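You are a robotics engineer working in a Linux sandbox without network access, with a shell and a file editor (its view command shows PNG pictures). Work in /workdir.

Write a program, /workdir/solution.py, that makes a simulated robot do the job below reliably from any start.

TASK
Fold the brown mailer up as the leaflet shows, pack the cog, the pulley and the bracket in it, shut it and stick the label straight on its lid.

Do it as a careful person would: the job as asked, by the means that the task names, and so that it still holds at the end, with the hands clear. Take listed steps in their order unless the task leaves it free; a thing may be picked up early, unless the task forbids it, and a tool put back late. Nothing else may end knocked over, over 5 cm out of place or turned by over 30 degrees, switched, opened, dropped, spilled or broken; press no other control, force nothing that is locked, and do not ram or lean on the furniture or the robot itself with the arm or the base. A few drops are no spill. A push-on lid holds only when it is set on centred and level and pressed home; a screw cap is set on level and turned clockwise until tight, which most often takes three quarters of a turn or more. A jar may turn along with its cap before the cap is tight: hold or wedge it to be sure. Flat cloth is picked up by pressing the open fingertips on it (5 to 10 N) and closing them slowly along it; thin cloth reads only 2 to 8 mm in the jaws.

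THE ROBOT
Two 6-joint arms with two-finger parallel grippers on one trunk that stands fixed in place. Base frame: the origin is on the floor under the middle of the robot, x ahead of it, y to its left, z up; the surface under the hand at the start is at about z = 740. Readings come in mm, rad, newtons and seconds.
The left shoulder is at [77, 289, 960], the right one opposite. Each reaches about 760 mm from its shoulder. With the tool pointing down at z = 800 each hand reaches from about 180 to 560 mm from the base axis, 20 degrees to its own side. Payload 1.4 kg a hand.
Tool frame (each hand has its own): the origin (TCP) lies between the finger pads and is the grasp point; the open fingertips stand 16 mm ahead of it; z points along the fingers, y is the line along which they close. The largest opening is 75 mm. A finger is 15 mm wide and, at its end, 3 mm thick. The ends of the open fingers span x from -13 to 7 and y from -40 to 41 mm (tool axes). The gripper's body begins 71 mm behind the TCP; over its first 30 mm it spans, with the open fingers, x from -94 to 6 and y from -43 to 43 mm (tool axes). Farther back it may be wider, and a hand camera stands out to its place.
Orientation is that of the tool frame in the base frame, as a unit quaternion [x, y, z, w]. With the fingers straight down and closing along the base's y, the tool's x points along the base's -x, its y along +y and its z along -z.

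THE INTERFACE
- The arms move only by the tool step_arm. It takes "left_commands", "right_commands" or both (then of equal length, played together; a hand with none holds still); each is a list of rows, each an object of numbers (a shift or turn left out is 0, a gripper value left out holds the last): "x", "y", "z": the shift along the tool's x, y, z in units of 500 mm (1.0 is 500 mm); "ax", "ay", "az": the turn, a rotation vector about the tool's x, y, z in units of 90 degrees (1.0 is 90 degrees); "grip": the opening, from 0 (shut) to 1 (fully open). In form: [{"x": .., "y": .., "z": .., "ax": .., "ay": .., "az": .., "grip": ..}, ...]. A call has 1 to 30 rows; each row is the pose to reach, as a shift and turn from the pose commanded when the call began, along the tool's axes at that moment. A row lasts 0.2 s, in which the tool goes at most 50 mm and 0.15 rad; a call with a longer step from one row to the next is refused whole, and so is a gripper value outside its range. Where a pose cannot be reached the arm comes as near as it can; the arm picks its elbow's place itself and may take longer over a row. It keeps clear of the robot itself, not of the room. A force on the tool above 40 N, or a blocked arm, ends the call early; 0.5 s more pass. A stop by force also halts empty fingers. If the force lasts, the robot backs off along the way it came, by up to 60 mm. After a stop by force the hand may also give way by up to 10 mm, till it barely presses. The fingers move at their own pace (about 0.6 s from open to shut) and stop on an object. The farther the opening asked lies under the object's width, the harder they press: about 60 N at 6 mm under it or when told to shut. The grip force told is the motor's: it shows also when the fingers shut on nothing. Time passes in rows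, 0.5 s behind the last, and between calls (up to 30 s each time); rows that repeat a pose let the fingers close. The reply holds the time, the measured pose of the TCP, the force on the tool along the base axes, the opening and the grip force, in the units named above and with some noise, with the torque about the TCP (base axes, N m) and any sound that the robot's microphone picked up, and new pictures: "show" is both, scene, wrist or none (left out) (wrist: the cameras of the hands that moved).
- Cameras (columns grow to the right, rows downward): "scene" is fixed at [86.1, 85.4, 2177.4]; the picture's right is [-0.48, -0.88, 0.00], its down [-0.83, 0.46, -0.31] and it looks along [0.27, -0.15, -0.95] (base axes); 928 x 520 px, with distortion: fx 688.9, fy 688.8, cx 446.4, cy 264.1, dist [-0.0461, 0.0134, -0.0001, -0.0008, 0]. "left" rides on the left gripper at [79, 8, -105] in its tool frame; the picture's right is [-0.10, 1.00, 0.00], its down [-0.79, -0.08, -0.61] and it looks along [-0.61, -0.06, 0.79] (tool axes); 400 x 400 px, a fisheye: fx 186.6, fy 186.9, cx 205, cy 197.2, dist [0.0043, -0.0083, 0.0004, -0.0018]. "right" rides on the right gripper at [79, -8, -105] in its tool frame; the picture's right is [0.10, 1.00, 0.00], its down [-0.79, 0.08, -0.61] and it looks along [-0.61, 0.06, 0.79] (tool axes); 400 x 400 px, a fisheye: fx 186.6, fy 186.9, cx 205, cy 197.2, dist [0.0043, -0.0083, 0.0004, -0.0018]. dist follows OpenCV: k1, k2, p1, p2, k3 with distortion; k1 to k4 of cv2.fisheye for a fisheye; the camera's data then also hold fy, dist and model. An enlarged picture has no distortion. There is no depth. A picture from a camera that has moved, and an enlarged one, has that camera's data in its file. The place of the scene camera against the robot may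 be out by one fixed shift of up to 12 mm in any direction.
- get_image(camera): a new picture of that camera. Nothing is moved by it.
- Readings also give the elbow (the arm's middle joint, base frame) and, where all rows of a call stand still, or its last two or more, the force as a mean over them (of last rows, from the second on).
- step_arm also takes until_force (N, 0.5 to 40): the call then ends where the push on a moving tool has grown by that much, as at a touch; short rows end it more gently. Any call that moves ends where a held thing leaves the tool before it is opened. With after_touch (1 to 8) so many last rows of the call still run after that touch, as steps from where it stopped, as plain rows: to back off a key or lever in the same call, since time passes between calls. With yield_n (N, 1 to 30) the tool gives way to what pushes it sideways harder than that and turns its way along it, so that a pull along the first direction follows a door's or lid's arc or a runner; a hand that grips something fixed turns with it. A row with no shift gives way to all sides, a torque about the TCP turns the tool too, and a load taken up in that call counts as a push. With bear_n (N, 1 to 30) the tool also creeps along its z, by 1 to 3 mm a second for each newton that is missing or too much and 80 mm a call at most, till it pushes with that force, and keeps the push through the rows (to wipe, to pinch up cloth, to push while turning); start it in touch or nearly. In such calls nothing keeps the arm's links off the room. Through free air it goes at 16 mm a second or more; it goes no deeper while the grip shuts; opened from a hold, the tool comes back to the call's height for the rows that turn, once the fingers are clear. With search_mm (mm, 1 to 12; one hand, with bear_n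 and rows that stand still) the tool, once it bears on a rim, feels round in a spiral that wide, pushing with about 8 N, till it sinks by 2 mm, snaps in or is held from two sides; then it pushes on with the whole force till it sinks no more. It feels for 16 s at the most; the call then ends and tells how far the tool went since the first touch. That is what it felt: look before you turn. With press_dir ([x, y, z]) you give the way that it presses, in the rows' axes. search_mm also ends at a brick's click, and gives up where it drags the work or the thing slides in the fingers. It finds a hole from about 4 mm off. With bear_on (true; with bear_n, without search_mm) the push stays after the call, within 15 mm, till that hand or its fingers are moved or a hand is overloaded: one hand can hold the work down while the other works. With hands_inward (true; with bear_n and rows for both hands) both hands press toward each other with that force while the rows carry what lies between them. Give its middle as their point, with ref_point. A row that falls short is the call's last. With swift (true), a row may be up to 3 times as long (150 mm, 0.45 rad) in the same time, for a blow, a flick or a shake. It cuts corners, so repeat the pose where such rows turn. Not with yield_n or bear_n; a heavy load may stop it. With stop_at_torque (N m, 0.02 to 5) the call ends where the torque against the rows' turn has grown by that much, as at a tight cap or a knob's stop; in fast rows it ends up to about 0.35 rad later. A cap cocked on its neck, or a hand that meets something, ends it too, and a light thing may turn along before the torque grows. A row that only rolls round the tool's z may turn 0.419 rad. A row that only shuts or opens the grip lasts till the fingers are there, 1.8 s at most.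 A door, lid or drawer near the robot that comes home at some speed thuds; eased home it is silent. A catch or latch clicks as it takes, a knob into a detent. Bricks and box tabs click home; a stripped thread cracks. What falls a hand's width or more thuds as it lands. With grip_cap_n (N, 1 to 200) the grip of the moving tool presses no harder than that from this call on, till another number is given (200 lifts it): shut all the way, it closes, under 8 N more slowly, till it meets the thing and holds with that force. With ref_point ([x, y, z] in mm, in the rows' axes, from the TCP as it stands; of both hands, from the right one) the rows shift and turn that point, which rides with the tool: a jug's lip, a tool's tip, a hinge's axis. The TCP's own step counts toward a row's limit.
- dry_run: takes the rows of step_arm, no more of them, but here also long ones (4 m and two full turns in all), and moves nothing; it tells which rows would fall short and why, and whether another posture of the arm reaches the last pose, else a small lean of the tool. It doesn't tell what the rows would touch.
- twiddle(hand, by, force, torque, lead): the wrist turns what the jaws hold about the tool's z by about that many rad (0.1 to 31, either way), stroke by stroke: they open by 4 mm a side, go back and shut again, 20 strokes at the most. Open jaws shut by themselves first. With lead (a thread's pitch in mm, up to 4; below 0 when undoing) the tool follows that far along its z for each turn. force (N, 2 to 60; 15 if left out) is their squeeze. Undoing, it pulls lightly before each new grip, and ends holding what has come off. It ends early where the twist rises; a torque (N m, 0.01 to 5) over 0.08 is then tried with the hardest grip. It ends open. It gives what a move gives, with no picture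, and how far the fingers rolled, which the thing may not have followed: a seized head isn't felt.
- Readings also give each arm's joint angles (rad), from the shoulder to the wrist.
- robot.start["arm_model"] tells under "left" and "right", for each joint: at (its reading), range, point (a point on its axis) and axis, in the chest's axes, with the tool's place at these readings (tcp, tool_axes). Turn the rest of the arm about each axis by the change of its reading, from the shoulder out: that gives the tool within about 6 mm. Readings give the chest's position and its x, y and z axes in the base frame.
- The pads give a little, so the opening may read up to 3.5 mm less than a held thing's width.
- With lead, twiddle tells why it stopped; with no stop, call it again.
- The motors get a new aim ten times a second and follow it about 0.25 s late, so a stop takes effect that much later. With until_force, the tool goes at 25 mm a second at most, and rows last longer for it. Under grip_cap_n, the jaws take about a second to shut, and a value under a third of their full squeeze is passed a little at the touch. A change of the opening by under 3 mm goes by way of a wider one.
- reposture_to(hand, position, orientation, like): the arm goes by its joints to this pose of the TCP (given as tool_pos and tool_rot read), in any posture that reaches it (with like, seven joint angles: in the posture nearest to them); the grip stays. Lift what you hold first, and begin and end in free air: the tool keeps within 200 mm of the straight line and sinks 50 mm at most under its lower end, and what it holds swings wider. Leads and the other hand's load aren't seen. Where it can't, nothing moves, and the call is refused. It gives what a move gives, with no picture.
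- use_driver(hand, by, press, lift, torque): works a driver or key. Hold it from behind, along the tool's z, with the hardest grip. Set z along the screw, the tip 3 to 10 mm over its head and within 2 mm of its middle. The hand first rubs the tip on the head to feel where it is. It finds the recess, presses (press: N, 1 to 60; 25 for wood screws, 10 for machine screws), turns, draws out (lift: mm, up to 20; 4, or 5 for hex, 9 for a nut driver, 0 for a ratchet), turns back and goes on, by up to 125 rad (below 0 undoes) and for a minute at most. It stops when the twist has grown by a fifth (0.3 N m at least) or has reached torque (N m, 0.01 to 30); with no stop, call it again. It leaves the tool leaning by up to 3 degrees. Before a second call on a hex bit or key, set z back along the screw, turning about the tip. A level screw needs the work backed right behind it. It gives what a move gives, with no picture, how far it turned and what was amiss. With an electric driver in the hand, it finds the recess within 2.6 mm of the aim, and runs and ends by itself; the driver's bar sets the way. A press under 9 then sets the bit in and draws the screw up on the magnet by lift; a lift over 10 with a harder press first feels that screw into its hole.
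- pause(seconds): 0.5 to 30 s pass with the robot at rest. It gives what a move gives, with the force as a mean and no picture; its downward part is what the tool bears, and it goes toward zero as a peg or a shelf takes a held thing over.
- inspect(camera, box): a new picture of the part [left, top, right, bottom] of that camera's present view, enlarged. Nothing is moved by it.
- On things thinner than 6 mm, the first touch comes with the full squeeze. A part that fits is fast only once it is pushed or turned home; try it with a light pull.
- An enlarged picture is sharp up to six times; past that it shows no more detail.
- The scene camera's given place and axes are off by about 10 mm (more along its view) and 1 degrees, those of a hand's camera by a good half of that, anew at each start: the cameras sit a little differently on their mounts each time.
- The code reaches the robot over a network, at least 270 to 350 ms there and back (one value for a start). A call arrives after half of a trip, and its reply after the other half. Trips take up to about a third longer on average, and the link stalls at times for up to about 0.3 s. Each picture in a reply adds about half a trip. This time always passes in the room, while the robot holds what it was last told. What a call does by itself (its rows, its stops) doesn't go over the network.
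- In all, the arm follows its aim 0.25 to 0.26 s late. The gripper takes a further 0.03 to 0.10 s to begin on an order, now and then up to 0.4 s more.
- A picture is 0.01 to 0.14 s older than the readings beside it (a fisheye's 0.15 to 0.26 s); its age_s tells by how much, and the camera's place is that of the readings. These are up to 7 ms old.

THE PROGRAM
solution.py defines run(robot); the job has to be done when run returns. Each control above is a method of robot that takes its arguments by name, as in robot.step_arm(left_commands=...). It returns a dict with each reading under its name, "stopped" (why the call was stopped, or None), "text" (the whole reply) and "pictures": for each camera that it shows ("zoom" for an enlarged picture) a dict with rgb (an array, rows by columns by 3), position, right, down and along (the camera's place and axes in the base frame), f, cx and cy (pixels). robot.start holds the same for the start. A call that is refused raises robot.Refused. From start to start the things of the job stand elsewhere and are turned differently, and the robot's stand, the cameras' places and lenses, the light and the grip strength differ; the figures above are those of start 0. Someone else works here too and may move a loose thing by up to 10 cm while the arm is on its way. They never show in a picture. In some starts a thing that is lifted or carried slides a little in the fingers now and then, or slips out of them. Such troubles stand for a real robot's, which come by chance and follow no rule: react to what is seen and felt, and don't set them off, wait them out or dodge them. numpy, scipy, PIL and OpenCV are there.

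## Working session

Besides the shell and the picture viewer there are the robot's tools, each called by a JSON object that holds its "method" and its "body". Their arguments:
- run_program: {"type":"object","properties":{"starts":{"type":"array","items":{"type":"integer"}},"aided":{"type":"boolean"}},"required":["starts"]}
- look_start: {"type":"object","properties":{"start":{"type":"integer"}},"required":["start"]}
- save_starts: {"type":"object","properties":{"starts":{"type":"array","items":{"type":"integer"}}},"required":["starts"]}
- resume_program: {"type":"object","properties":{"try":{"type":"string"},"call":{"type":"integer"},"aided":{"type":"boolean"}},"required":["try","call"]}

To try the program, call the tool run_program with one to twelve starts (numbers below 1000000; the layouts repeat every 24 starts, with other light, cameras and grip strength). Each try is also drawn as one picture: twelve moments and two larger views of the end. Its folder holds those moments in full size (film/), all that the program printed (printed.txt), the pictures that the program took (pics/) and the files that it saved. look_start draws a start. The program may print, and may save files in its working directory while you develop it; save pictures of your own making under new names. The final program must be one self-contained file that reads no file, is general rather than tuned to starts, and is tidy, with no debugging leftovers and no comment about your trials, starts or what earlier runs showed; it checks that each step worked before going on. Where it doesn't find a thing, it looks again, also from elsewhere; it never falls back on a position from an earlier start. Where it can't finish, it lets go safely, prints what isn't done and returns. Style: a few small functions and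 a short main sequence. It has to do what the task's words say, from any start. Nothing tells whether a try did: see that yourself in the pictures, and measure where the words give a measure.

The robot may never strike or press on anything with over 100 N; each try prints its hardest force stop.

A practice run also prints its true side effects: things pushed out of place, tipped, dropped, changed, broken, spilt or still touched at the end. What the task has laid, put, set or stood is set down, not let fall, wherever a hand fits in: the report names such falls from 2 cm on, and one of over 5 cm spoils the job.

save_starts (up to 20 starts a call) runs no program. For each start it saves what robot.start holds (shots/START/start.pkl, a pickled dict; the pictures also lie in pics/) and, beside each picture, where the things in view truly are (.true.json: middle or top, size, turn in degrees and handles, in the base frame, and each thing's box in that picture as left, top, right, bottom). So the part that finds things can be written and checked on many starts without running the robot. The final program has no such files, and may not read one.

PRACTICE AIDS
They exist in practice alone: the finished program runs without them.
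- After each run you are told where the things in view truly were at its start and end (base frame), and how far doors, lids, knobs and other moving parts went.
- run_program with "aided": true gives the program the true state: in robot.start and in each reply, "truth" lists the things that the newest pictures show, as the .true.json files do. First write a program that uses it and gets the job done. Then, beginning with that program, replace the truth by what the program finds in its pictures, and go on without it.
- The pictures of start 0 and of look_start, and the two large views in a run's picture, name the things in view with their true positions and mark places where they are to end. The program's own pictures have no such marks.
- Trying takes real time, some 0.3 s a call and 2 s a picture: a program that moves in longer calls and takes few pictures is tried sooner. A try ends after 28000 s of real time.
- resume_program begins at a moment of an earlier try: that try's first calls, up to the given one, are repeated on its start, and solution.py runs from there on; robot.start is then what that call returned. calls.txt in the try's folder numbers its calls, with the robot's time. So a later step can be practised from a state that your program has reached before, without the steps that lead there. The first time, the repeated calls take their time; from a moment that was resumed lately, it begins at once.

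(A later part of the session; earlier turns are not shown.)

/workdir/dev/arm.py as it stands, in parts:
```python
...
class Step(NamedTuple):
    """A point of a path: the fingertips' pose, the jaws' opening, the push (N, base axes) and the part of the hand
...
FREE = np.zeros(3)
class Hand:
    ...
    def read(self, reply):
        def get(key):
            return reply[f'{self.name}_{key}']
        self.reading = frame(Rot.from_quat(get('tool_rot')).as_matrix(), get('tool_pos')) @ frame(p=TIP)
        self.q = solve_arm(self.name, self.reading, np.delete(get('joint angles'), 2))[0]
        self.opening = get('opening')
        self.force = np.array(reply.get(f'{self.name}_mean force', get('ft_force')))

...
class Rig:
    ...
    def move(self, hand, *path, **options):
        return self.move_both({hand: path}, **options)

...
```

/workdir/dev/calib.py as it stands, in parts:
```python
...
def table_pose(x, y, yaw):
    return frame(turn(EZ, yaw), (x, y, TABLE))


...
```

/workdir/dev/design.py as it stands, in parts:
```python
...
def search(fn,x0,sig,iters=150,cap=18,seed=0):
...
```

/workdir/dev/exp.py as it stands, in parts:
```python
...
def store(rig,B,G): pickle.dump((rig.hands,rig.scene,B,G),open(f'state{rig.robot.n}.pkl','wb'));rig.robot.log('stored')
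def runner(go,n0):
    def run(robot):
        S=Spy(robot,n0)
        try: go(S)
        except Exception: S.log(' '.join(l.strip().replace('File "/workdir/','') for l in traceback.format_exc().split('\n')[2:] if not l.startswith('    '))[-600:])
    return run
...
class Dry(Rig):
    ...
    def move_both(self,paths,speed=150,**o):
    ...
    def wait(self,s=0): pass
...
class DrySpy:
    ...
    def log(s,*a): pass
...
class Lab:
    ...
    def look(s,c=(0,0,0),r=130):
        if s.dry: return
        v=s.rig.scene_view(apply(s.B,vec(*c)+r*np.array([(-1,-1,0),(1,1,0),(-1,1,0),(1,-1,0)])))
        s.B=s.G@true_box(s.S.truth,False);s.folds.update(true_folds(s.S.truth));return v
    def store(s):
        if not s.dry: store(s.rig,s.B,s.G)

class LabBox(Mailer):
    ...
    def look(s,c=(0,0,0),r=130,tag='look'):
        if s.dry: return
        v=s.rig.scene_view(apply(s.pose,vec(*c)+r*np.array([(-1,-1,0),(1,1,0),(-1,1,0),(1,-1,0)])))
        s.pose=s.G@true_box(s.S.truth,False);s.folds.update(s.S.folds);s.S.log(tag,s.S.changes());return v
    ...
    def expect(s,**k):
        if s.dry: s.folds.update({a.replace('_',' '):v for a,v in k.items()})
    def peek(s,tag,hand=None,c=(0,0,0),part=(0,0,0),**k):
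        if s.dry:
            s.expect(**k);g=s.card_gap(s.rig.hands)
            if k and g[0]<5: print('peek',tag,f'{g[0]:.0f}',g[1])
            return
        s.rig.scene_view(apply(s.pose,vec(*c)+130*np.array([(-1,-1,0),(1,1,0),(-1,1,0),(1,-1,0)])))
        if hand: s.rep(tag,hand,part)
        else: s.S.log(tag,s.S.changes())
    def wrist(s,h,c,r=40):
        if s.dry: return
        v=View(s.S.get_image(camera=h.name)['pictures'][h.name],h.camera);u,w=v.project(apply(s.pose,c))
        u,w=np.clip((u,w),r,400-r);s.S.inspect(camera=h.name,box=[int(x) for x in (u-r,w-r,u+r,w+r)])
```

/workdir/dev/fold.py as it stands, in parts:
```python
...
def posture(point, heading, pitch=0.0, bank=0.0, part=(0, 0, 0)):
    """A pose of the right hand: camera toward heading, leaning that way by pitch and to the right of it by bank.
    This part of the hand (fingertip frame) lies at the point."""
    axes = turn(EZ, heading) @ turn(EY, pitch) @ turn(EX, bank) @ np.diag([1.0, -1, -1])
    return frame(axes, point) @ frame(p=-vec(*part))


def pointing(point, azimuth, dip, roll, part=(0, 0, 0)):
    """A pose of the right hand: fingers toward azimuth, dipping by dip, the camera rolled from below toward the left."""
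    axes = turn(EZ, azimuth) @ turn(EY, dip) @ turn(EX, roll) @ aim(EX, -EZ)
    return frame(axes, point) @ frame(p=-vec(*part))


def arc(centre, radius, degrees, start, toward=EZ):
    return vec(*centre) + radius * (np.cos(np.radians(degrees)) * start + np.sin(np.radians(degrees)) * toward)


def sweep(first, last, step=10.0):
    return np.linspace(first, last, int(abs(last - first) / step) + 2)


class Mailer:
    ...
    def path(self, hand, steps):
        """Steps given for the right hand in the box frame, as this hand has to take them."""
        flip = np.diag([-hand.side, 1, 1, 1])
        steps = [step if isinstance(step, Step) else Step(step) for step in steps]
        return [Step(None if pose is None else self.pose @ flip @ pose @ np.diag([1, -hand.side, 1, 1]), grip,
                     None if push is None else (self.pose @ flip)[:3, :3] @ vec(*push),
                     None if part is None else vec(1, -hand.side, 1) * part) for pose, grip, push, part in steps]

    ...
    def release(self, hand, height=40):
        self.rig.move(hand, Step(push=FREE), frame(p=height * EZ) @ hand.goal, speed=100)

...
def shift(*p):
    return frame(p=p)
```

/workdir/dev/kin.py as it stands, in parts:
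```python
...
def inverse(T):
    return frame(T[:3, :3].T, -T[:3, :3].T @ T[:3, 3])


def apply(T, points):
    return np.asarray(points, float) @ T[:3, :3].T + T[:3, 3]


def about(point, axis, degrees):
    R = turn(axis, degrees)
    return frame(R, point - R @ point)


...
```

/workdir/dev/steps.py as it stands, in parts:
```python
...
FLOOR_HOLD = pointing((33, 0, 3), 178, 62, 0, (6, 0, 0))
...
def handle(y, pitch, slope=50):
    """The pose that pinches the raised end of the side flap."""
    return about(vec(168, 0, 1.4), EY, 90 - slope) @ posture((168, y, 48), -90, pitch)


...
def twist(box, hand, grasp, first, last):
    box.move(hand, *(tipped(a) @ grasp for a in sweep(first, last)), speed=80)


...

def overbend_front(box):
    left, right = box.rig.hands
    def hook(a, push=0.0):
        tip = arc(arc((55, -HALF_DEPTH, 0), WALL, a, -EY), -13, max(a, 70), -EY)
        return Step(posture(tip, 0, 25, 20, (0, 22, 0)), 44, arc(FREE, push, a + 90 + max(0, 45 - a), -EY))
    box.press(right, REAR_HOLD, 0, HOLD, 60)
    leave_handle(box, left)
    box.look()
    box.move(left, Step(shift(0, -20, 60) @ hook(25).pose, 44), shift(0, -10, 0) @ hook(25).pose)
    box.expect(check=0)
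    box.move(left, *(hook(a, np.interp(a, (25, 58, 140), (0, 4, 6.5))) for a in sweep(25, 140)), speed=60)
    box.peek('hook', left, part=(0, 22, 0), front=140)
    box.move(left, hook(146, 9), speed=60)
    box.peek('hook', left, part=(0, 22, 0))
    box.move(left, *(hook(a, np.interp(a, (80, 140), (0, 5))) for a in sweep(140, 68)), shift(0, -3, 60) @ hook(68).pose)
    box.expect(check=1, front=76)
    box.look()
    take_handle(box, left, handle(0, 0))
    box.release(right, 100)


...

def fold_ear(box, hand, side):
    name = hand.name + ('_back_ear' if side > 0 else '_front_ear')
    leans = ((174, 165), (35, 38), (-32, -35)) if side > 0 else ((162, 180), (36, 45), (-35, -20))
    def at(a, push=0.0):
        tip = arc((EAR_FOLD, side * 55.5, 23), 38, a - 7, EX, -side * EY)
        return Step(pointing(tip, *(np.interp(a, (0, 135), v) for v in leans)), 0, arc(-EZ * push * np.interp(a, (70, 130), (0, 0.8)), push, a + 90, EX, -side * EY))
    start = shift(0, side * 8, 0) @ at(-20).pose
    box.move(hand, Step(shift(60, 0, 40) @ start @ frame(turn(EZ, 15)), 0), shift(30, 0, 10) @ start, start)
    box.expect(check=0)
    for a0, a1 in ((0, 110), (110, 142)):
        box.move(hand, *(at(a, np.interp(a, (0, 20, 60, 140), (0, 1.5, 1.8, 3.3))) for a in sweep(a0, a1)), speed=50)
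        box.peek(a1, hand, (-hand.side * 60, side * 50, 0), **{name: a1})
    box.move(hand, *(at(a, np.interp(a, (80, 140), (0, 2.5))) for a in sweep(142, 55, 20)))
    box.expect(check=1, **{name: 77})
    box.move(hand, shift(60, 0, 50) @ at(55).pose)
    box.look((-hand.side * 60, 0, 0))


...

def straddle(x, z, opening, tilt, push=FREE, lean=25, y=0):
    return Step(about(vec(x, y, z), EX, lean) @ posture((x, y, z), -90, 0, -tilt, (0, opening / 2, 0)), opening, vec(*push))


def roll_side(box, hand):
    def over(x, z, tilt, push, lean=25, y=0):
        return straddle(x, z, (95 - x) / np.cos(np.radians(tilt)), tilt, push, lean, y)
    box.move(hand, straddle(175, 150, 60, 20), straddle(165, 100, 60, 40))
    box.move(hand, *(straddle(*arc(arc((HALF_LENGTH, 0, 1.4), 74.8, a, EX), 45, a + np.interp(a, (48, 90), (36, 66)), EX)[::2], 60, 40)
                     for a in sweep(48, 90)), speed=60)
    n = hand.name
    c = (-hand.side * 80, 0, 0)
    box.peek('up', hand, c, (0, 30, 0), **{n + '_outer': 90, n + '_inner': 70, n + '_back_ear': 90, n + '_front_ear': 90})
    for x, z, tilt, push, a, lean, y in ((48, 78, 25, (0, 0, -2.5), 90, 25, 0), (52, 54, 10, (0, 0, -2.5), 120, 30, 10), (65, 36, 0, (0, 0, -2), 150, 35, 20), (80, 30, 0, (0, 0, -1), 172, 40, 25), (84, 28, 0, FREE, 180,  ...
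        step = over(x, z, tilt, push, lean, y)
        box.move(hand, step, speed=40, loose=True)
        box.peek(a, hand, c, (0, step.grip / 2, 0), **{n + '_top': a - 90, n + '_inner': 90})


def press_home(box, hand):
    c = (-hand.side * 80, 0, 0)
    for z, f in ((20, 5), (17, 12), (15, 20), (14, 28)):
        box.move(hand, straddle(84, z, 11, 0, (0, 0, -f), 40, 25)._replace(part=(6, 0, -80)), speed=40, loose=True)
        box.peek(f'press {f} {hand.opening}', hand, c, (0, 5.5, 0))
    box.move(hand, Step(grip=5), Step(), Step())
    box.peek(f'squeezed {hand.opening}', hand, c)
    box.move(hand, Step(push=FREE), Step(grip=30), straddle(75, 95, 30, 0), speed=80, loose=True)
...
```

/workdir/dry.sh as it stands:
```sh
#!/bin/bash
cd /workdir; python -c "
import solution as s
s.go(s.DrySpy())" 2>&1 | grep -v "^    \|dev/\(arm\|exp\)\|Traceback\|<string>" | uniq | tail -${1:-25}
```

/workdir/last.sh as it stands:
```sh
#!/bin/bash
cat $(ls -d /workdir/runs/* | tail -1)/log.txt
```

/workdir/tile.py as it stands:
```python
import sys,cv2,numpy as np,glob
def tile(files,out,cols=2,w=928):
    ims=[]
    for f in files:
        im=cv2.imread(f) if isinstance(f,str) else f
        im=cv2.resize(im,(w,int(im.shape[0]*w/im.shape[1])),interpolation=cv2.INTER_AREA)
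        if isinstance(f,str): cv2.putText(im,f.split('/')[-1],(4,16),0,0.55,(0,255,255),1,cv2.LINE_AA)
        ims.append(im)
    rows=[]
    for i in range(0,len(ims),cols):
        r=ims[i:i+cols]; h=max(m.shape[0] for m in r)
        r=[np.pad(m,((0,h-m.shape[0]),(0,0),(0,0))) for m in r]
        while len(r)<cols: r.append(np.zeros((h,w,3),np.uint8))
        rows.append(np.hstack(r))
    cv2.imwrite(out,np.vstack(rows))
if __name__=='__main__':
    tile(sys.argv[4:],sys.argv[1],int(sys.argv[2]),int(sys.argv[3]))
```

```bash
cd /workdir; ./last.sh; cat > mont.sh <<'E'
#!/bin/bash
# montage of last run's pictures: cols width indices...
d=$(ls -d /workdir/runs/* | tail -1); c=$1; w=$2; shift; shift
F=($(ls $d/pics/*.png | sort -V)); o=()
if [ $# -eq 0 ]; then o=("${F[@]}"); else for i in "$@"; do o+=("${F[$i]}"); done; fi
python /workdir/tile.py /workdir/v/a.png $c $w "${o[@]}"
E
chmod +x mont.sh; ./mont.sh 3 450 2 3 -1
```

```text
#558 look 
#568 80 35 -73 51 | 36 -69 51 | F 0.9 -1.1 -0.4 | RI=108 RT=72 X=392 Y=-12 yaw=-95
#570 90 35 -64 51 | 38 -61 52 | F 1.8 -1.8 0.9 | RI=111 RT=69 X=398 yaw=-97
#572 92 35 -62 51 | 38 -51 53 | F -0.4 0.9 -1.4 | X=405 Y=-14 yaw=-99
#573 STOPPED stopped in row 4 (right hand): the held thing left the tool; the commanded pose is now the measured one
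#575 look RI=113 RT=66 X=395 Y=-11 front=68 yaw=-95
#575 stored
```

View /workdir/v/a.png

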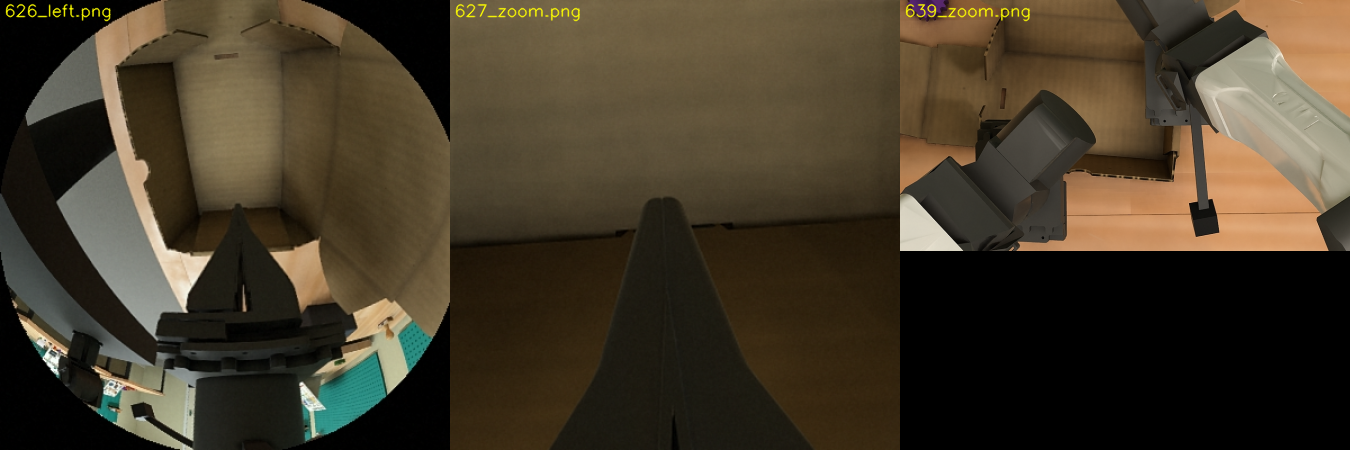

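```bash
cd /workdir; python - <<'E'
s=open('dev/steps.py').read()
i=s.index('def straddle')
s=s[:i]+'''def straddle(x, z, opening, tilt, push=FREE, lean=25, y=0):
    return Step(about(vec(x, y, z), EX, lean) @ posture((x, y, z), -90, 0, -tilt, (6, opening / 2, 0)), opening, vec(*push))


def roll_side(box, hand):
    box.move(hand, straddle(175, 150, 30, 30), straddle(165, 85, 30, 40))
    box.move(hand, *(straddle(*arc(arc((HALF_LENGTH + 3, 0, 3), 74.8, a, EX), 18, a + np.interp(a, (48, 90), (36, 50)), EX)[::2], 30, np.interp(a, (48, 90), (40, 20)),
                              arc(FREE, np.interp(a, (48, 90), (0, 2.5)), a + 120, EX))
                     for a in sweep(48, 90)), speed=60)
    n = hand.name
    c = (-hand.side * 80, 0, 0)
    box.peek('up', hand, c, (6, 15, 0), **{n + '_outer': 90, n + '_inner': 50, n + '_back_ear': 90, n + '_front_ear': 90})
    for x, z, gap, tilt, push, a, lean, y in ((75, 81, 30, 15, (-5, 0, -8), 80, 25, 0), (68, 73, 30, 10, (-5, 0, -10), 100, 25, 0), (66, 60, 29, 5, (-0.5, 0, -10), 125, 25, 0),
                                              (69, 44, 26, 0, (0, 0, -7), 150, 25, 0), (78, 30, 17, 0, (0, 0, -5), 170, 25, 0), (84.5, 22, 10.5, 0, (0, 0, -5), 180, 25, 0)):
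        step = straddle(x, z, gap, tilt, push, lean, y)
        box.move(hand, step, speed=40)
        box.peek(a, hand, c, (6, step.grip / 2, 0), **{n + '_top': a - 90, n + '_inner': 90})


def press_home(box, hand):
    c = (-hand.side * 80, 0, 0)
    box.move(hand, Step(grip=5), Step(), Step())
    box.peek(f'squeezed {hand.opening}', hand, c)
    box.move(hand, Step(push=FREE), Step(grip=30), straddle(75, 95, 30, 0), speed=80)
    box.look(c)
'''
open('dev/steps.py','w').write(s)
E
cat > solution.py <<'E'
import sys; sys.path.insert(0,'/workdir/dev')
from exp import *
def go(S):
    m=LabBox(S,'/workdir/runs/037_start14/state531.pkl');L,R=m.rig.hands
    m.look((60,0,0))
    roll_side(m,R);m.store()
    press_home(m,R);m.store()
run=runner(go,531)
E
./dry.sh
```

```text
roll_side:165 ['card 5 r:f-2~right top']
peek 170 5 r:f-2~right top
roll_side:165 ['card -0 r:f+2~right inner']
peek 180 0 r:f-2~right outer
press_home:171 ['card -1 r:f-2~right top']
press_home:173 ['card -1 r:f-2~right top']
```

{"method": "resume_program", "body": {"try": "037_start14", "call": 531, "aided": true}}

```text
start 14: the program ran to its end; ended at 726 s after 26 calls; force stops 0; side effects: post box is still touched; picture: runs/040_start14/film.png
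truly, at the start (base frame, mm): brown mailer middle [342.0, 29.0, 741.0], turned -108.0 degrees; cog middle [511.0, 156.0, 748.0], turned -55.0 degrees; brown mailer inside top [346.0, 28.0, 743.0], turned -108.0 degrees; pulley middle [432.0, 298.0, 748.0], turned 138.0 degrees; bracket middle [541.0, 264.0, 748.0], turned -125.0 degrees; label middle [510.0, -414.0, 815.0], turned -96.0 degrees; brown mailer right outer wall middle [302.0, -92.0, 741.0], turned to -0.0 degrees (shut 90.0, open 0.0); brown mailer right wall top middle [290.0, -127.0, 741.0], turned to -0.0 degrees (shut 90.0, open 0.0); brown mailer right inner wall middle [279.0, -162.0, 741.0], turned to -0.0 degrees (shut 90.0, open 0.0); brown mailer right back ear middle [387.0, -104.0, 741.0], turned to 0.0 degrees (shut 90.0, open 0.0); brown mailer right front ear middle [227.0, -51.0, 741.0], turned to -0.0 degrees (shut 90.0, open 0.0); brown mailer back wall middle [424.0, 2.0, 741.0], turned to -0.0 degrees (shut 90.0, open 0.0); brown mailer right lid wing middle [469.0, -126.0, 741.0], turned to 0.0 degrees (shut 90.0, open 0.0); brown mailer front wall middle [262.0, 56.0, 741.0], turned to 0.0 degrees (shut 90.0, open 0.0); brown mailer lid middle [503.0, -24.0, 741.0], turned to -0.0 degrees (shut 90.0, open 0.0); brown mailer left back ear middle [458.0, 110.0, 741.0], turned to 0.0 degrees (shut 90.0, open 0.0)
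truly, at the end (base frame, mm): brown mailer middle [363.0, -6.0, 741.0], turned -89.0 degrees; cog middle [511.0, 156.0, 748.0], turned -55.0 degrees; brown mailer inside top [367.0, -6.0, 743.0], turned -89.0 degrees; pulley middle [432.0, 298.0, 748.0], turned 138.0 degrees; bracket middle [541.0, 264.0, 748.0], turned -125.0 degrees; label middle [510.0, -414.0, 815.0], turned -96.0 degrees; brown mailer right inner wall middle [366.0, -110.0, 813.0], turned to 77.0 degrees (shut 90.0, open 0.0); brown mailer right wall top middle [367.0, -141.0, 799.0], turned to 31.7 degrees (shut 90.0, open 0.0); brown mailer back wall middle [430.0, -5.0, 772.0], turned to 64.5 degrees (shut 90.0, open 0.0); brown mailer left back ear middle [407.0, 92.0, 780.0], turned to 72.1 degrees (shut 90.0, open 0.0); brown mailer left front ear middle [317.0, 89.0, 780.0], turned to 73.1 degrees (shut 90.0, open 0.0); brown mailer front wall middle [298.0, -8.0, 772.0], turned to 66.5 degrees (shut 90.0, open 0.0); brown mailer right front ear middle [322.0, -99.0, 780.0], turned to 86.3 degrees (shut 90.0, open 0.0); brown mailer right back ear middle [411.0, -101.0, 780.0], turned to 74.8 degrees (shut 90.0, open 0.0); brown mailer right outer wall middle [366.0, -120.0, 769.0], turned to 52.7 degrees (shut 90.0, open 0.0); brown mailer left outer wall middle [360.0, 121.0, 741.0], turned to 0.0 degrees (shut 90.0, open 0.0)
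truly, parts that move: brown mailer right outer wall turns from 90 (shut) to 0 (open) degrees: -0 at the start, -0 to 97.7 on the way, 52.7 at the end; brown mailer right wall top turns from 90 (shut) to 0 (open) degrees: -0 at the start, -0 to 58.8 on the way, 31.7 at the end; brown mailer right inner wall turns from 90 (shut) to 0 (open) degrees: -0 at the start, -0 to 134.7 on the way, 77 at the end; brown mailer right back ear turns from 90 (shut) to 0 (open) degrees: 0 at the start, 0 to 108.8 on the way, 74.8 at the end; brown mailer right front ear turns from 90 (shut) to 0 (open) degrees: -0 at the start, -0 to 111.6 on the way, 86.3 at the end; brown mailer back wall turns from 90 (shut) to 0 (open) degrees: -0 at the start, -0 to 65.5 on the way, 64.5 at the end; brown mailer right lid wing turns from 90 (shut) to 0 (open) degrees: 0 at the start, 0 to 0.6 on the way, 0.6 at the end; brown mailer front wall turns from 90 (shut) to 0 (open) degrees: 0 at the start, 0 to 66.9 on the way, 66.5 at the end
```

```bash
cd /workdir; ./last.sh
```

```text
#532 look 
#535 up 82 0 89 | 76 -1 91 | F -0.2 1.6 1.0 | RBE=89 RFE=89 RI=51 RO=89 RT=4
#537 80 75 0 81 | 63 -7 76 | F 1.1 -0.5 2.5 | RBE=93 RFE=93 RI=77 RO=92 RT=10
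#539 100 68 0 73 | 55 -8 70 | F 2.2 1.0 3.4 | RBE=108 RFE=112 RI=83 RO=98
#541 125 66 0 60 | 69 -15 44 | F -1.8 1.5 0.8 | RBE=89 RFE=89 RI=134 RO=90
#543 150 69 0 44 | 70 -14 37 | F 1.3 -3.0 6.3 | RT=15
#544 STOPPED stopped in row 3 (right hand): the held thing left the tool; the commanded pose is now the measured one
#545 STOPPED stopped in row 3 (right hand): the held thing left the tool; the commanded pose is now the measured one
#546 STOPPED stopped in row 2 (right hand): the held thing left the tool; the commanded pose is now the measured one
#550 170 78 -0 30 | 80 -12 25 | F -0.6 -0.9 1.8 | RI=123 RT=46 X=363
#551 STOPPED stopped in row 2 (right hand): the held thing left the tool; the commanded pose is now the measured one
#553 180 84 -0 22 | 87 -10 16 | F -1.7 0.1 1.8 | RI=120 RT=57
#553 stored
#555 squeezed 8.6 90 5 25 | 93 -5 17 | F -0.3 -1.6 3.1 | RT=59
#557 look RBE=75 RFE=86 RI=77 RO=53 RT=32
#557 stored
```

```bash
cd /workdir; cat > solution.py <<'E'
import sys; sys.path.insert(0,'/workdir/dev')
from exp import *
def go(S):
    m=LabBox(S,'/workdir/runs/039_start14/state575.pkl');L,R=m.rig.hands
    m.look((60,0,0));S.log(list(S.last.keys()))
    m.rig.move(R,Step(grip=40));m.release(R,80);m.move(R,straddle(210,140,30,0));m.look((60,0,0))
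    m.move(L,Step(pointing((-50,0,110),180,60,0),40),pointing((-66,0,22),180,55,0));m.rig.wait()
    m.wrist(L,(86,0,3),30)
    S.log([{k:v for k,v in t.items() if k not in('box',)} for t in S.truth if 'right inner' in t['name'] or 'right wall top' in t['name']])
run=runner(go,575)
E
./dry.sh
```

```text
  File "/workdir/solution.py", line 5, in go
AttributeError: 'DrySpy' object has no attribute 'last'
```

{"method": "resume_program", "body": {"try": "039_start14", "call": 575, "aided": true}}

```text
start 14: the program ran to its end; ended at 763 s after 9 calls; force stops 0; side effects: post box right inner is still touched; picture: runs/041_start14/film.png
truly, at the start (base frame, mm): brown mailer middle [342.0, 29.0, 741.0], turned -108.0 degrees; cog middle [511.0, 156.0, 748.0], turned -55.0 degrees; brown mailer inside top [346.0, 28.0, 743.0], turned -108.0 degrees; pulley middle [432.0, 298.0, 748.0], turned 138.0 degrees; bracket middle [541.0, 264.0, 748.0], turned -125.0 degrees; label middle [510.0, -414.0, 815.0], turned -96.0 degrees; brown mailer right outer wall middle [302.0, -92.0, 741.0], turned to -0.0 degrees (shut 90.0, open 0.0); brown mailer right wall top middle [290.0, -127.0, 741.0], turned to -0.0 degrees (shut 90.0, open 0.0); brown mailer right inner wall middle [279.0, -162.0, 741.0], turned to -0.0 degrees (shut 90.0, open 0.0); brown mailer right back ear middle [387.0, -104.0, 741.0], turned to 0.0 degrees (shut 90.0, open 0.0); brown mailer right front ear middle [227.0, -51.0, 741.0], turned to -0.0 degrees (shut 90.0, open 0.0); brown mailer back wall middle [424.0, 2.0, 741.0], turned to -0.0 degrees (shut 90.0, open 0.0); brown mailer right lid wing middle [469.0, -126.0, 741.0], turned to 0.0 degrees (shut 90.0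, open 0.0); brown mailer front wall middle [262.0, 56.0, 741.0], turned to 0.0 degrees (shut 90.0, open 0.0); brown mailer lid middle [503.0, -24.0, 741.0], turned to -0.0 degrees (shut 90.0, open 0.0); brown mailer left back ear middle [458.0, 110.0, 741.0], turned to 0.0 degrees (shut 90.0, open 0.0)
truly, at the end (base frame, mm): brown mailer middle [394.0, -7.0, 741.0], turned -95.0 degrees; cog middle [511.0, 156.0, 748.0], turned -55.0 degrees; brown mailer inside top [398.0, -8.0, 743.0], turned -95.0 degrees; pulley middle [432.0, 298.0, 748.0], turned 138.0 degrees; bracket middle [541.0, 264.0, 748.0], turned -125.0 degrees; label middle [510.0, -414.0, 815.0], turned -96.0 degrees; brown mailer right front ear middle [342.0, -96.0, 780.0], turned to 82.6 degrees (shut 90.0, open 0.0); brown mailer right outer wall middle [383.0, -123.0, 767.0], turned to 47.5 degrees (shut 90.0, open 0.0); brown mailer right back ear middle [430.0, -107.0, 780.0], turned to 74.8 degrees (shut 90.0, open 0.0); brown mailer right inner wall middle [384.0, -114.0, 808.0], turned to 72.2 degrees (shut 90.0, open 0.0); brown mailer front wall middle [330.0, -1.0, 773.0], turned to 67.7 degrees (shut 90.0, open 0.0); brown mailer right wall top middle [381.0, -146.0, 795.0], turned to 43.3 degrees (shut 90.0, open 0.0); brown mailer back wall middle [459.0, -14.0, 772.0], turned to 64.9 degrees (shut 90.0, open 0.0); brown mailer right lid wing middle [485.0, -123.0, 848.0], turned to 0.6 degrees (shut 90.0, open 0.0); brown mailer lid middle [495.0, -17.0, 848.0], turned to -0.6 degrees (shut 90.0, open 0.0); brown mailer left front ear middle [359.0, 93.0, 780.0], turned to 72.9 degrees (shut 90.0, open 0.0)
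truly, parts that move: brown mailer right outer wall turns from 90 (shut) to 0 (open) degrees: -0 at the start, -0 to 90.3 on the way, 47.5 at the end; brown mailer right wall top turns from 90 (shut) to 0 (open) degrees: -0 at the start, -0 to 73.9 on the way, 43.3 at the end; brown mailer right inner wall turns from 90 (shut) to 0 (open) degrees: -0 at the start, -0 to 113 on the way, 72.2 at the end; brown mailer right back ear turns from 90 (shut) to 0 (open) degrees: 0 at the start, 0 to 89.9 on the way, 74.8 at the end; brown mailer right front ear turns from 90 (shut) to 0 (open) degrees: -0 at the start, -0 to 90.1 on the way, 82.6 at the end; brown mailer back wall turns from 90 (shut) to 0 (open) degrees: -0 at the start, -0 to 65.3 on the way, 64.9 at the end; brown mailer right lid wing turns from 90 (shut) to 0 (open) degrees: 0 at the start, 0 to 0.6 on the way, 0.6 at the end; brown mailer front wall turns from 90 (shut) to 0 (open) degrees: 0 at the start, 0 to 67.7 on the way, 67.7 at the end
```

```bash
cd /workdir; ./last.sh; ./mont.sh 2 600 -2 -1
```

```text
#576 look 
#576 ['stopped', 'text', '3.56 times; it has an f, cx and cy of its own', 'truth', 'pictures']
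#580 look RBE=75 RFE=83 RI=71 RO=52 RT=43 Y=-7
#584 [{'name': 'brown mailer right inner wall', 'centre': [384.0, -114.0, 808.0], 'handles': [[386.0, -90.0, 816.0]], 'moves': 'turns', 'axis': [-1.0, 0.09, 0.0], 'pivot': [381.0, -146.0, 798.0], 'now': 72.2, 'shut_open': [90.0, 0.0]}, {'name': 'brown mailer right wall top', 'centre': [381.0, -146.0, 795.0], 'moves': 'turns', 'axis': [-1.0, 0.09, 0.0], 'pivot': [381.0, -146.0, 792.0], 'now': 43.3, 'shut_open': [90.0, 0.0]}]
```

View /workdir/v/a.png

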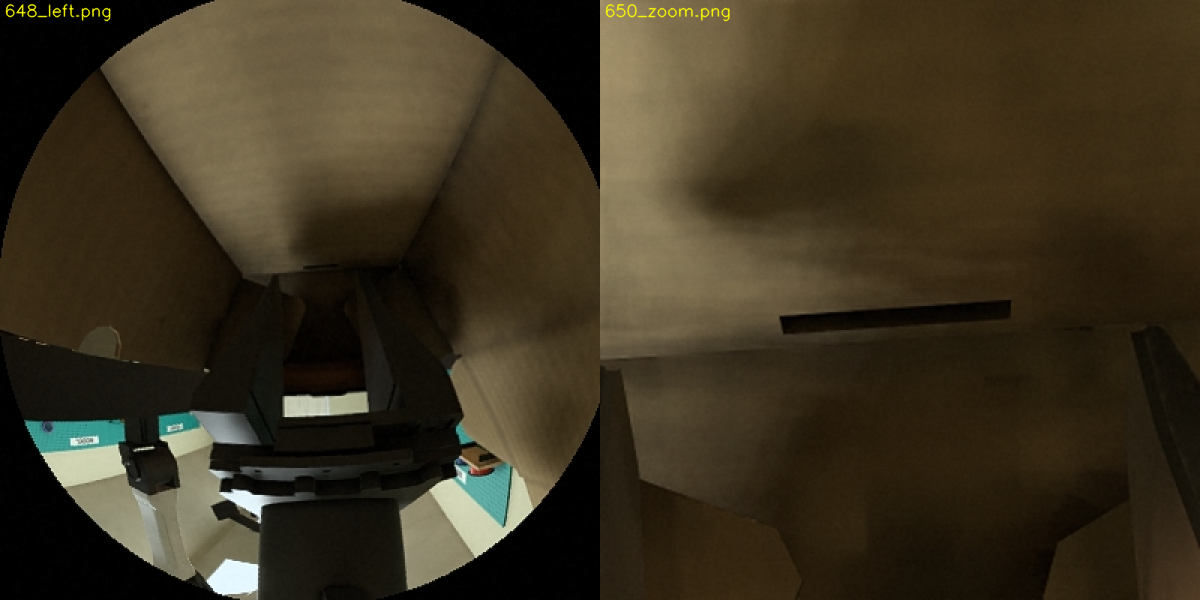

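```bash
cd /workdir; python - <<'E'
s=open('dev/steps.py').read()
i=s.index('def roll_side')
s=s[:i]+'''def roll_side(box, hand):
    box.move(hand, straddle(175, 150, 60, 20), straddle(165, 100, 60, 40))
    box.move(hand, *(straddle(*arc(arc((HALF_LENGTH, 0, 0), 74.8, a, EX), 45, a + np.interp(a, (48, 90), (36, 66)), EX)[::2], 60, 40)
                     for a in sweep(48, 90)), speed=60)
    n = hand.name
    c = (-hand.side * 80, 0, 0)
    box.peek('up', hand, c, (6, 30, 0), **{n + '_outer': 90, n + '_inner': 70, n + '_back_ear': 90, n + '_front_ear': 90})
    for x, z, gap, tilt, push, a, lean, y in ((48, 76, 52, 25, (0, 0, -2), 90, 25, 0), (52, 52, 44, 10, (0, 0, -1.5), 120, 30, 10), (65, 33, 30, 0, (0, 0, -2), 150, 35, 15),
                                              (80, 26, 15, 0, (0, 0, -1), 172, 40, 20), (84.5, 22, 11, 0, FREE, 180, 40, 20)):
        step = straddle(x, z, gap, tilt, push, lean, y)
        box.move(hand, step, speed=40)
        box.peek(a, hand, c, (6, step.grip / 2, 0), **{n + '_top': a - 90, n + '_inner': 90})


def palm(force, z=14):
    return straddle(84.5, z, 11, 0, (0, 0, -force), 40, 20)._replace(grip=None, part=(6, 0, -80))
'''
open('dev/steps.py','w').write(s)
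E
cat > solution.py <<'E'
import sys; sys.path.insert(0,'/workdir/dev')
from exp import *
def go(S):
    m=LabBox(S,'/workdir/runs/037_start14/state531.pkl');L,R=m.rig.hands
    c=(70,0,0);m.look(c)
    roll_side(m,R);m.store()
    m.move(R,palm(0,16),palm(14),speed=40);m.peek('p14',R,c,(6,5.5,0))
    m.move(R,Step(grip=0),*[Step()]*6,grip_cap_n=7);m.peek(f'clamp {R.opening}',R,c,(6,5.5,0))
    m.release(L,90);m.look(c);m.store()
    f=lambda a,p=0:Step(posture(arc((25,-53,1),52,a,-EY),-90,15,-15,(-6,0,0)),0,vec(0,p,0))
    m.move(L,shift(0,0,60)@f(50).pose,f(50))
    for a,p in((78,2),(90,3.5)):
        m.move(L,f(a,p),speed=40);m.peek(a,L,(40,0,0),(-6,0,0))
    m.move(L,f(60),shift(0,0,60)@f(55).pose);m.look((40,0,0));m.store()
    def b(a, push=0.0):
        return Step(pointing(arc((58, HALF_DEPTH+3, 5), 160, a, EY), 160,48,100), 0, arc(FREE, push, a + 90, EY))
    m.move(L,shift(150,-130,60)@b(55).pose,shift(130,0,0)@b(55).pose,b(55))
    for a,p in((75,.7),(88,1.2),(94,1.5)):
        m.move(L,b(a,p),speed=60);m.peek(a,L,(30,60,0))
    m.move(R,palm(26),speed=40);m.peek('p26',R,c,(6,5.5,0))
    m.move(L,b(60));m.peek('rel',R,(30,60,0),(6,5.5,0))
    m.move(R,palm(0));m.move(R,Step(grip=30),straddle(75,95,30,0),speed=80,grip_cap_n=200);m.look(c);m.look();m.store()
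run=runner(go,531)
E
./dry.sh
```

```text
roll_side:164 ['card 2 r:f-2~right top']
peek 150 3 r:f-2~right top
roll_side:164 ['card 0 r:f-2~right outer']
peek 172 0 r:f-2~right outer
roll_side:164 ['card -1 r:f+2~right inner']
peek 180 0 r:f+2~right inner
go:7 ['card 0 r:f+2~right inner']
go:8 ['card -1 r:f+2~right inner']
go:9 ['arms 10 body j5']
go:11 ['arms 3 body j5', 'body 2 cam']
go:17 ['card 0 l:f-2~tuck']
go:20 ['card -1 r:f+2~right inner']
go:22 ['card -1 r:f+2~right inner']
go:22 ['card 1 r:body~right top']
```

```bash
cd /workdir; sed -i 's/arc((25,-53,1),52,a,-EY),-90,15,-15/arc((40,-53,1),52,a,-EY),-75,10,-18/' solution.py; ./dry.sh | grep -v "r:f"
```

```text
go:9 ['arms 10 body j5']
go:11 ['arms 8 body j5']
go:17 ['card 0 l:f-2~tuck']
go:22 ['card 1 r:body~right top']
```

{"method": "resume_program", "body": {"try": "037_start14", "call": 531, "aided": true}}

```text
start 14: the program ran to its end; ended at 757 s after 45 calls; force stops 0; side effects: post box right side is still touched; post box right inner is still touched; picture: runs/042_start14/film.png
truly, at the start (base frame, mm): brown mailer middle [342.0, 29.0, 741.0], turned -108.0 degrees; cog middle [511.0, 156.0, 748.0], turned -55.0 degrees; brown mailer inside top [346.0, 28.0, 743.0], turned -108.0 degrees; pulley middle [432.0, 298.0, 748.0], turned 138.0 degrees; bracket middle [541.0, 264.0, 748.0], turned -125.0 degrees; label middle [510.0, -414.0, 815.0], turned -96.0 degrees; brown mailer right outer wall middle [302.0, -92.0, 741.0], turned to -0.0 degrees (shut 90.0, open 0.0); brown mailer right wall top middle [290.0, -127.0, 741.0], turned to -0.0 degrees (shut 90.0, open 0.0); brown mailer right inner wall middle [279.0, -162.0, 741.0], turned to -0.0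 degrees (shut 90.0, open 0.0); brown mailer right back ear middle [387.0, -104.0, 741.0], turned to 0.0 degrees (shut 90.0, open 0.0); brown mailer right front ear middle [227.0, -51.0, 741.0], turned to -0.0 degrees (shut 90.0, open 0.0); brown mailer back wall middle [424.0, 2.0, 741.0], turned to -0.0 degrees (shut 90.0, open 0.0); brown mailer right lid wing middle [469.0, -126.0, 741.0], turned to 0.0 degrees (shut 90.0, open 0.0); brown mailer front wall middle [262.0, 56.0, 741.0], turned to 0.0 degrees (shut 90.0, open 0.0); brown mailer lid middle [503.0, -24.0, 741.0], turned to -0.0 degrees (shut 90.0, open 0.0); brown mailer left back ear middle [458.0, 110.0, 741.0], turned to 0.0 degrees (shut 90.0, open 0.0)
truly, at the end (base frame, mm): brown mailer middle [363.0, -29.0, 790.0], turned -96.0 degrees; cog middle [511.0, 156.0, 748.0], turned -55.0 degrees; brown mailer inside top [367.0, -29.0, 792.0], turned -96.0 degrees; pulley middle [432.0, 298.0, 748.0], turned 138.0 degrees; bracket middle [541.0, 264.0, 748.0], turned -125.0 degrees; label middle [510.0, -414.0, 815.0], turned -96.0 degrees; brown mailer right outer wall middle [354.0, -108.0, 851.0], turned to 88.8 degrees (shut 90.0, open 0.0); brown mailer right inner wall middle [356.0, -89.0, 853.0], turned to 105.6 degrees (shut 90.0, open 0.0); brown mailer right back ear middle [396.0, -108.0, 854.0], turned to 88.9 degrees (shut 90.0, open 0.0); brown mailer right wall top middle [355.0, -96.0, 885.0], turned to 51.6 degrees (shut 90.0, open 0.0); brown mailer right front ear middle [312.0, -99.0, 854.0], turned to 88.9 degrees (shut 90.0, open 0.0); brown mailer left lid wing middle [460.0, 96.0, 865.0], turned to 0.6 degrees (shut 90.0, open 0.0); brown mailer lid middle [449.0, -5.0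, 898.0], turned to 14.7 degrees (shut 90.0, open 0.0); brown mailer back wall middle [428.0, -27.0, 821.0], turned to 68.3 degrees (shut 90.0, open 0.0); brown mailer right lid wing middle [437.0, -106.0, 929.0], turned to 0.6 degrees (shut 90.0, open 0.0); brown mailer tuck flap middle [461.0, 18.0, 974.0], turned to 0.3 degrees (shut 90.0, open 0.0)
truly, parts that move: brown mailer right outer wall turns from 90 (shut) to 0 (open) degrees: -0 at the start, -0 to 90.4 on the way, 88.8 at the end; brown mailer right wall top turns from 90 (shut) to 0 (open) degrees: -0 at the start, -0 to 67.5 on the way, 51.6 at the end; brown mailer right inner wall turns from 90 (shut) to 0 (open) degrees: -0 at the start, -0 to 134.5 on the way, 105.6 at the end; brown mailer right back ear turns from 90 (shut) to 0 (open) degrees: 0 at the start, 0 to 90.1 on the way, 88.9 at the end; brown mailer right front ear turns from 90 (shut) to 0 (open) degrees: -0 at the start, -0 to 90.1 on the way, 88.9 at the end; brown mailer back wall turns from 90 (shut) to 0 (open) degrees: -0 at the start, -0 to 68.5 on the way, 68.3 at the end; brown mailer right lid wing turns from 90 (shut) to 0 (open) degrees: 0 at the start, 0 to 0.6 on the way, 0.6 at the end; brown mailer front wall turns from 90 (shut) to 0 (open) degrees: 0 at the start, 0 to 67.9 on the way, 67.9 at the end
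```

```bash
cd /workdir; ./last.sh
```

```text
#532 look 
#535 up 52 -0 93 | 52 -1 93 | F 0.4 -1.5 2.3 | RBE=89 RFE=89 RI=62 RO=90 RT=6
#537 90 48 0 76 | 49 1 76 | F 0.8 -1.0 0.5 | RI=82 RT=10
#539 120 52 10 52 | 52 8 50 | F 1.8 -1.3 1.6 | RI=113 RO=88
#541 150 65 15 33 | 65 14 33 | F 0.4 -1.2 1.8 | RI=134 RO=90 RT=14
#542 STOPPED stopped in row 2 (right hand): the held thing left the tool; the commanded pose is now the measured one
#544 172 80 20 26 | 80 19 26 | F 0.7 -0.4 2.4 | RI=123 RT=46
#545 STOPPED stopped in row 1 (right hand): the held thing left the tool; the commanded pose is now the measured one
#547 180 85 20 22 | 85 20 24 | F 0.1 -0.7 1.0 | RI=121 RT=55
#547 stored
#548 STOPPED stopped in row 5 (right hand): the held thing left the tool; the commanded pose is now the measured one
#550 p14 84 20 14 | 84 17 10 | F -0.4 2.1 7.8 | RI=116 RT=62 X=370
#552 clamp 9.0 84 20 14 | 85 16 10 | F -0.9 1.9 8.1 | RT=64
#554 look 
#554 stored
#557 78 40 -64 52 | 48 -80 49 | F 1.8 -5.2 0.9 | RI=114 RT=66 X=375 Y=-7 yaw=-92
#559 90 40 -53 53 | 48 -73 49 | F 0.4 -5.7 2.2 | X=380 Y=-10 yaw=-95
#561 look 
#561 stored
#564 75 58 96 160 | 66 98 148 | F 1.6 5.4 -0.6 | X=373 Y=-7 Z=3 back=68 lid=12 tilt=2 yaw=-91
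#566 88 58 60 165 | 67 63 155 | F 1.2 3.5 -0.3 | X=367 Y=-5 Z=5 lid=24 yaw=-88
#568 94 58 43 165 | 67 45 153 | F 1.7 6.0 -2.8 | X=365 lid=32
#570 p26 85 20 14 | 85 8 6 | F 1.0 -1.8 23.1 | RT=68 Z=3
#572 rel 85 20 14 | 85 8 6 | F -0.3 -2.0 23.1 | X=367 lid=15
#575 look RI=106 RO=89 RT=52 X=363 Y=-29 Z=49 tilt=17 yaw=-96
#576 look 
#576 stored
```

```bash
cd /workdir; cat > t21.py <<'E'
import sys; sys.path.insert(0,'dev')
from design import *
def fn(a,r,X0):
  def f(x):
    B=table_pose(X0,20,-90);H=Step(handle(0,0),3)
    p=arc(arc((x[3],HALF_DEPTH,1.4),r,a,EY),3,a-90,EY)
    yield B,H,Step(pointing(p,*x[:3],(6,0,0)),0),{'back':a,'front':26,'left inner':50},('lid','tuck')
  return f
for a,r in ((62,88),(75,88),(90,88),(110,88),(135,88),(160,88)):
    print(a,r,end=' ');search(fn(a,r,385),(190,40,70,64),(8,8,20,2),iters=90,cap=12)
E
python t21.py
```

```text
62 88 x [187.  40. 101.  64.] cost 34.8
   r:f-2~right wing -1, l:f+0~left inner 0, r:f-1~lid 7, r:f-0~back 17
75 88 x [191.  37.  64.  64.] cost 33.9
   r:f+2~right wing -1, l:f+0~left inner 0, r:f+1~lid 7, r:body~tuck 13
90 88 x [204.  40.  90.  62.] cost 16.5
   l:f+0~left inner 0, r:f-1~right wing 10, r:f+1~lid 14, r:J7 16
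110 88 x [195.  43.  67.  63.] cost 14.7
   l:f+0~left inner 0, r:f-0~right wing 11, r:f+1~lid 16, r:f-0~back 17
135 88 x [192.  42.  62.  63.] cost 14.5
   l:f+0~left inner 0, r:f-0~right wing 11, r:f-0~back 16, r:f-1~lid 21
160 88 x [192.  43.  58.  63.] cost 14.7
   l:f+0~left inner 0, r:f-0~right wing 11, r:f-0~back 13, r:f-1~lid 21
```

```bash
cd /workdir; cp dev/steps.py dev/steps_old1.py; python - <<'E'
s=open('dev/steps.py').read()
i=s.index('def overbend_front');j=s.index('def fold_ear')
s=s[:i]+'''def against_handle(box, steps, **options):
    """The right hand pushes along the box's depth, and the left one, on the flap, takes the counter force."""
    left, right = box.rig.hands
    grasp, counter = handle(0, 20), []
    for step in steps:
        (x, y, z), (_, along, down) = apply(step.pose, step.part), step.push
        height = max(0, z + down * (HALF_DEPTH - y * np.sign(along)) / max(abs(along), 0.1))
        counter.append(Step(grasp, None, (0, -along * min(1, 0.4 + height / 40), 0), apply(inverse(grasp), (-x, y, height))))
    box.move_both({right: steps, left: counter}, **options)


def overbend_back(box):
    left, right = box.rig.hands
    def behind(a, push=0.0, radius=None):
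        lean = (np.interp(a, (62, 100, 160), v) for v in ((160, 195, 192), (48, 45, 43), (100, 80, 58)))
        radius = radius or np.interp(a, (62, 100, 125), (190, 165, 88))
        tip = arc(arc((60, HALF_DEPTH, 1.4), radius, a, EY), 3, a - 90, EY)
        return Step(pointing(tip, *lean, (6, 0, 0)), 0, arc(FREE, push / radius, a + 90, EY), FREE)
    start = behind(53).pose
    box.move(right, shift(130, -130, 60) @ start, shift(100, 0, 0) @ start)
    box.expect(check=0)
    twist(box, left, handle(0, 20), 0, -28)
    box.peek('tilted')
    box.move(right, start, behind(60))
    twist(box, left, handle(0, 20), -28, 0)
    box.peek('flat')
    for a0, a1 in ((62, 100), (100, 125), (125, 140), (140, 150), (150, 160)):
        against_handle(box, [behind(a, np.interp(a, (50, 85, 135, 145), (0, 220, 260, 500))) for a in sweep(a0, a1)], speed=100)
        box.peek(a1, right, (0, 60, 0), (6, 0, 0), back=a1)
    against_handle(box, [behind(a, np.interp(a, (85, 160), (0, 200))) for a in sweep(160, 72)])
    box.expect(check=1, back=87)
    box.move(right, shift(100, 0, 20) @ behind(72).pose, shift(190, 0, 150) @ FLOOR_HOLD)
    box.look()


def overbend_front(box):
    left, right = box.rig.hands
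    def hook(a, push=0.0):
        tip = arc(arc((35, -HALF_DEPTH, 0), WALL, a, -EY), -15, max(a, 70), -EY)
        opening = np.interp(a, (100, 140), (44, 24))
        return Step(posture(tip, 0, 25, 20, (0, opening / 2, 0)), opening, arc(FREE, push, a + 90 + max(0, 45 - a), -EY), FREE)
    box.move(right, Step(shift(0, -20, 60) @ hook(25).pose, 44), shift(0, -10, 0) @ hook(25).pose)
    box.expect(check=0)
    for a0, a1 in ((25, 60), (60, 100), (100, 138), (138, 150), (150, 160)):
        against_handle(box, [hook(a, np.interp(a, (25, 58, 135, 145), (0, 3.5, 5, 9.5))) for a in sweep(a0, a1)], speed=60)
        box.peek(a1, right, part=(0, hook(a1).grip / 2, 0), front=a1)
    against_handle(box, [hook(a, np.interp(a, (85, 160), (0, 4))) for a in sweep(160, 72)])
    box.move(right, shift(0, -3, 60) @ hook(72).pose)
    box.expect(check=1, front=87)
    box.look()


'''+s[j:]
open('dev/steps.py','w').write(s)
E
cat > solution.py <<'E'
import sys; sys.path.insert(0,'/workdir/dev')
from exp import *
def go(S):
    m=LabBox(S,'/workdir/runs/037_start14/state449.pkl');L,R=m.rig.hands
    m.look()
    for f in (overbend_back,overbend_front): f(m);m.store()
run=runner(go,449)
E
./dry.sh
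```

```text
(no output)
```

{"method": "resume_program", "body": {"try": "037_start14", "call": 449, "aided": true}}

```text
start 14: the program ran to its end; ended at 580 s after 34 calls; force stops 0; side effects: post box left inner is still touched; picture: runs/043_start14/film.png
truly, at the start (base frame, mm): brown mailer middle [342.0, 29.0, 741.0], turned -108.0 degrees; cog middle [511.0, 156.0, 748.0], turned -55.0 degrees; brown mailer inside top [346.0, 28.0, 743.0], turned -108.0 degrees; pulley middle [432.0, 298.0, 748.0], turned 138.0 degrees; bracket middle [541.0, 264.0, 748.0], turned -125.0 degrees; label middle [510.0, -414.0, 815.0], turned -96.0 degrees; brown mailer right outer wall middle [302.0, -92.0, 741.0], turned to -0.0 degrees (shut 90.0, open 0.0); brown mailer right wall top middle [290.0, -127.0, 741.0], turned to -0.0 degrees (shut 90.0, open 0.0); brown mailer right inner wall middle [279.0, -162.0, 741.0], turned to -0.0 degrees (shut 90.0, open 0.0); brown mailer right back ear middle [387.0, -104.0, 741.0], turned to 0.0 degrees (shut 90.0, open 0.0); brown mailer right front ear middle [227.0, -51.0, 741.0], turned to -0.0 degrees (shut 90.0, open 0.0); brown mailer back wall middle [424.0, 2.0, 741.0], turned to -0.0 degrees (shut 90.0, open 0.0); brown mailer right lid wing middle [469.0, -126.0, 741.0], turned to 0.0 degrees (shut 90.0, open 0.0); brown mailer front wall middle [262.0, 56.0, 741.0], turned to 0.0 degrees (shut 90.0, open 0.0); brown mailer lid middle [503.0, -24.0, 741.0], turned to -0.0 degrees (shut 90.0, open 0.0); brown mailer left back ear middle [458.0, 110.0, 741.0], turned to 0.0 degrees (shut 90.0, open 0.0)
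truly, at the end (base frame, mm): brown mailer middle [392.0, -17.0, 745.0], turned -83.0 degrees; cog middle [511.0, 156.0, 748.0], turned -55.0 degrees; brown mailer inside top [396.0, -17.0, 747.0], turned -83.0 degrees; pulley middle [432.0, 298.0, 748.0], turned 138.0 degrees; bracket middle [541.0, 264.0, 748.0], turned -125.0 degrees; label middle [510.0, -414.0, 815.0], turned -96.0 degrees; brown mailer left inner wall middle [366.0, 171.0, 770.0], turned to 47.7 degrees (shut 90.0, open 0.0); brown mailer left wall top middle [371.0, 146.0, 745.0], turned to 1.1 degrees (shut 90.0, open 0.0); brown mailer left outer wall middle [376.0, 109.0, 745.0], turned to -0.0 degrees (shut 90.0, open 0.0); brown mailer front wall middle [327.0, -26.0, 772.0], turned to 68.3 degrees (shut 90.0, open 0.0); brown mailer left back ear middle [432.0, 101.0, 781.0], turned to -3.5 degrees (shut 90.0, open 0.0); brown mailer lid middle [433.0, -12.0, 864.0], turned to 19.8 degrees (shut 90.0, open 0.0); brown mailer tuck flap middle [411.0, -15.0, 941.0], turned to -0.0 degrees (shut 90.0, open 0.0); brown mailer left front ear middle [313.0, 86.0, 771.0], turned to 0.4 degrees (shut 90.0, open 0.0); brown mailer right front ear middle [341.0, -137.0, 771.0], turned to 0.1 degrees (shut 90.0, open 0.0); brown mailer right lid wing middle [447.0, -118.0, 863.0], turned to 0.7 degrees (shut 90.0, open 0.0)
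truly, parts that move: brown mailer right outer wall turns from 90 (shut) to 0 (open) degrees: -0 at the start, -0 to 2.4 on the way, 0 at the end; brown mailer right wall top turns from 90 (shut) to 0 (open) degrees: -0 at the start, -0.7 to 0.3 on the way, 0.2 at the end; brown mailer right inner wall turns from 90 (shut) to 0 (open) degrees: -0 at the start, -0 to 0.7 on the way, 0.6 at the end; brown mailer right back ear turns from 90 (shut) to 0 (open) degrees: 0 at the start, -16.5 to 0.4 on the way, -3.5 at the end; brown mailer right front ear turns from 90 (shut) to 0 (open) degrees: -0 at the start, -0 to 0.1 on the way, 0.1 at the end; brown mailer back wall turns from 90 (shut) to 0 (open) degrees: -0 at the start, -0.3 to 144 on the way, 82.7 at the end; brown mailer right lid wing turns from 90 (shut) to 0 (open) degrees: 0 at the start, 0 to 0.7 on the way, 0.7 at the end; brown mailer front wall turns from 90 (shut) to 0 (open) degrees: 0 at the start, 0 to 120.4 on the way, 68.3 at the end
```

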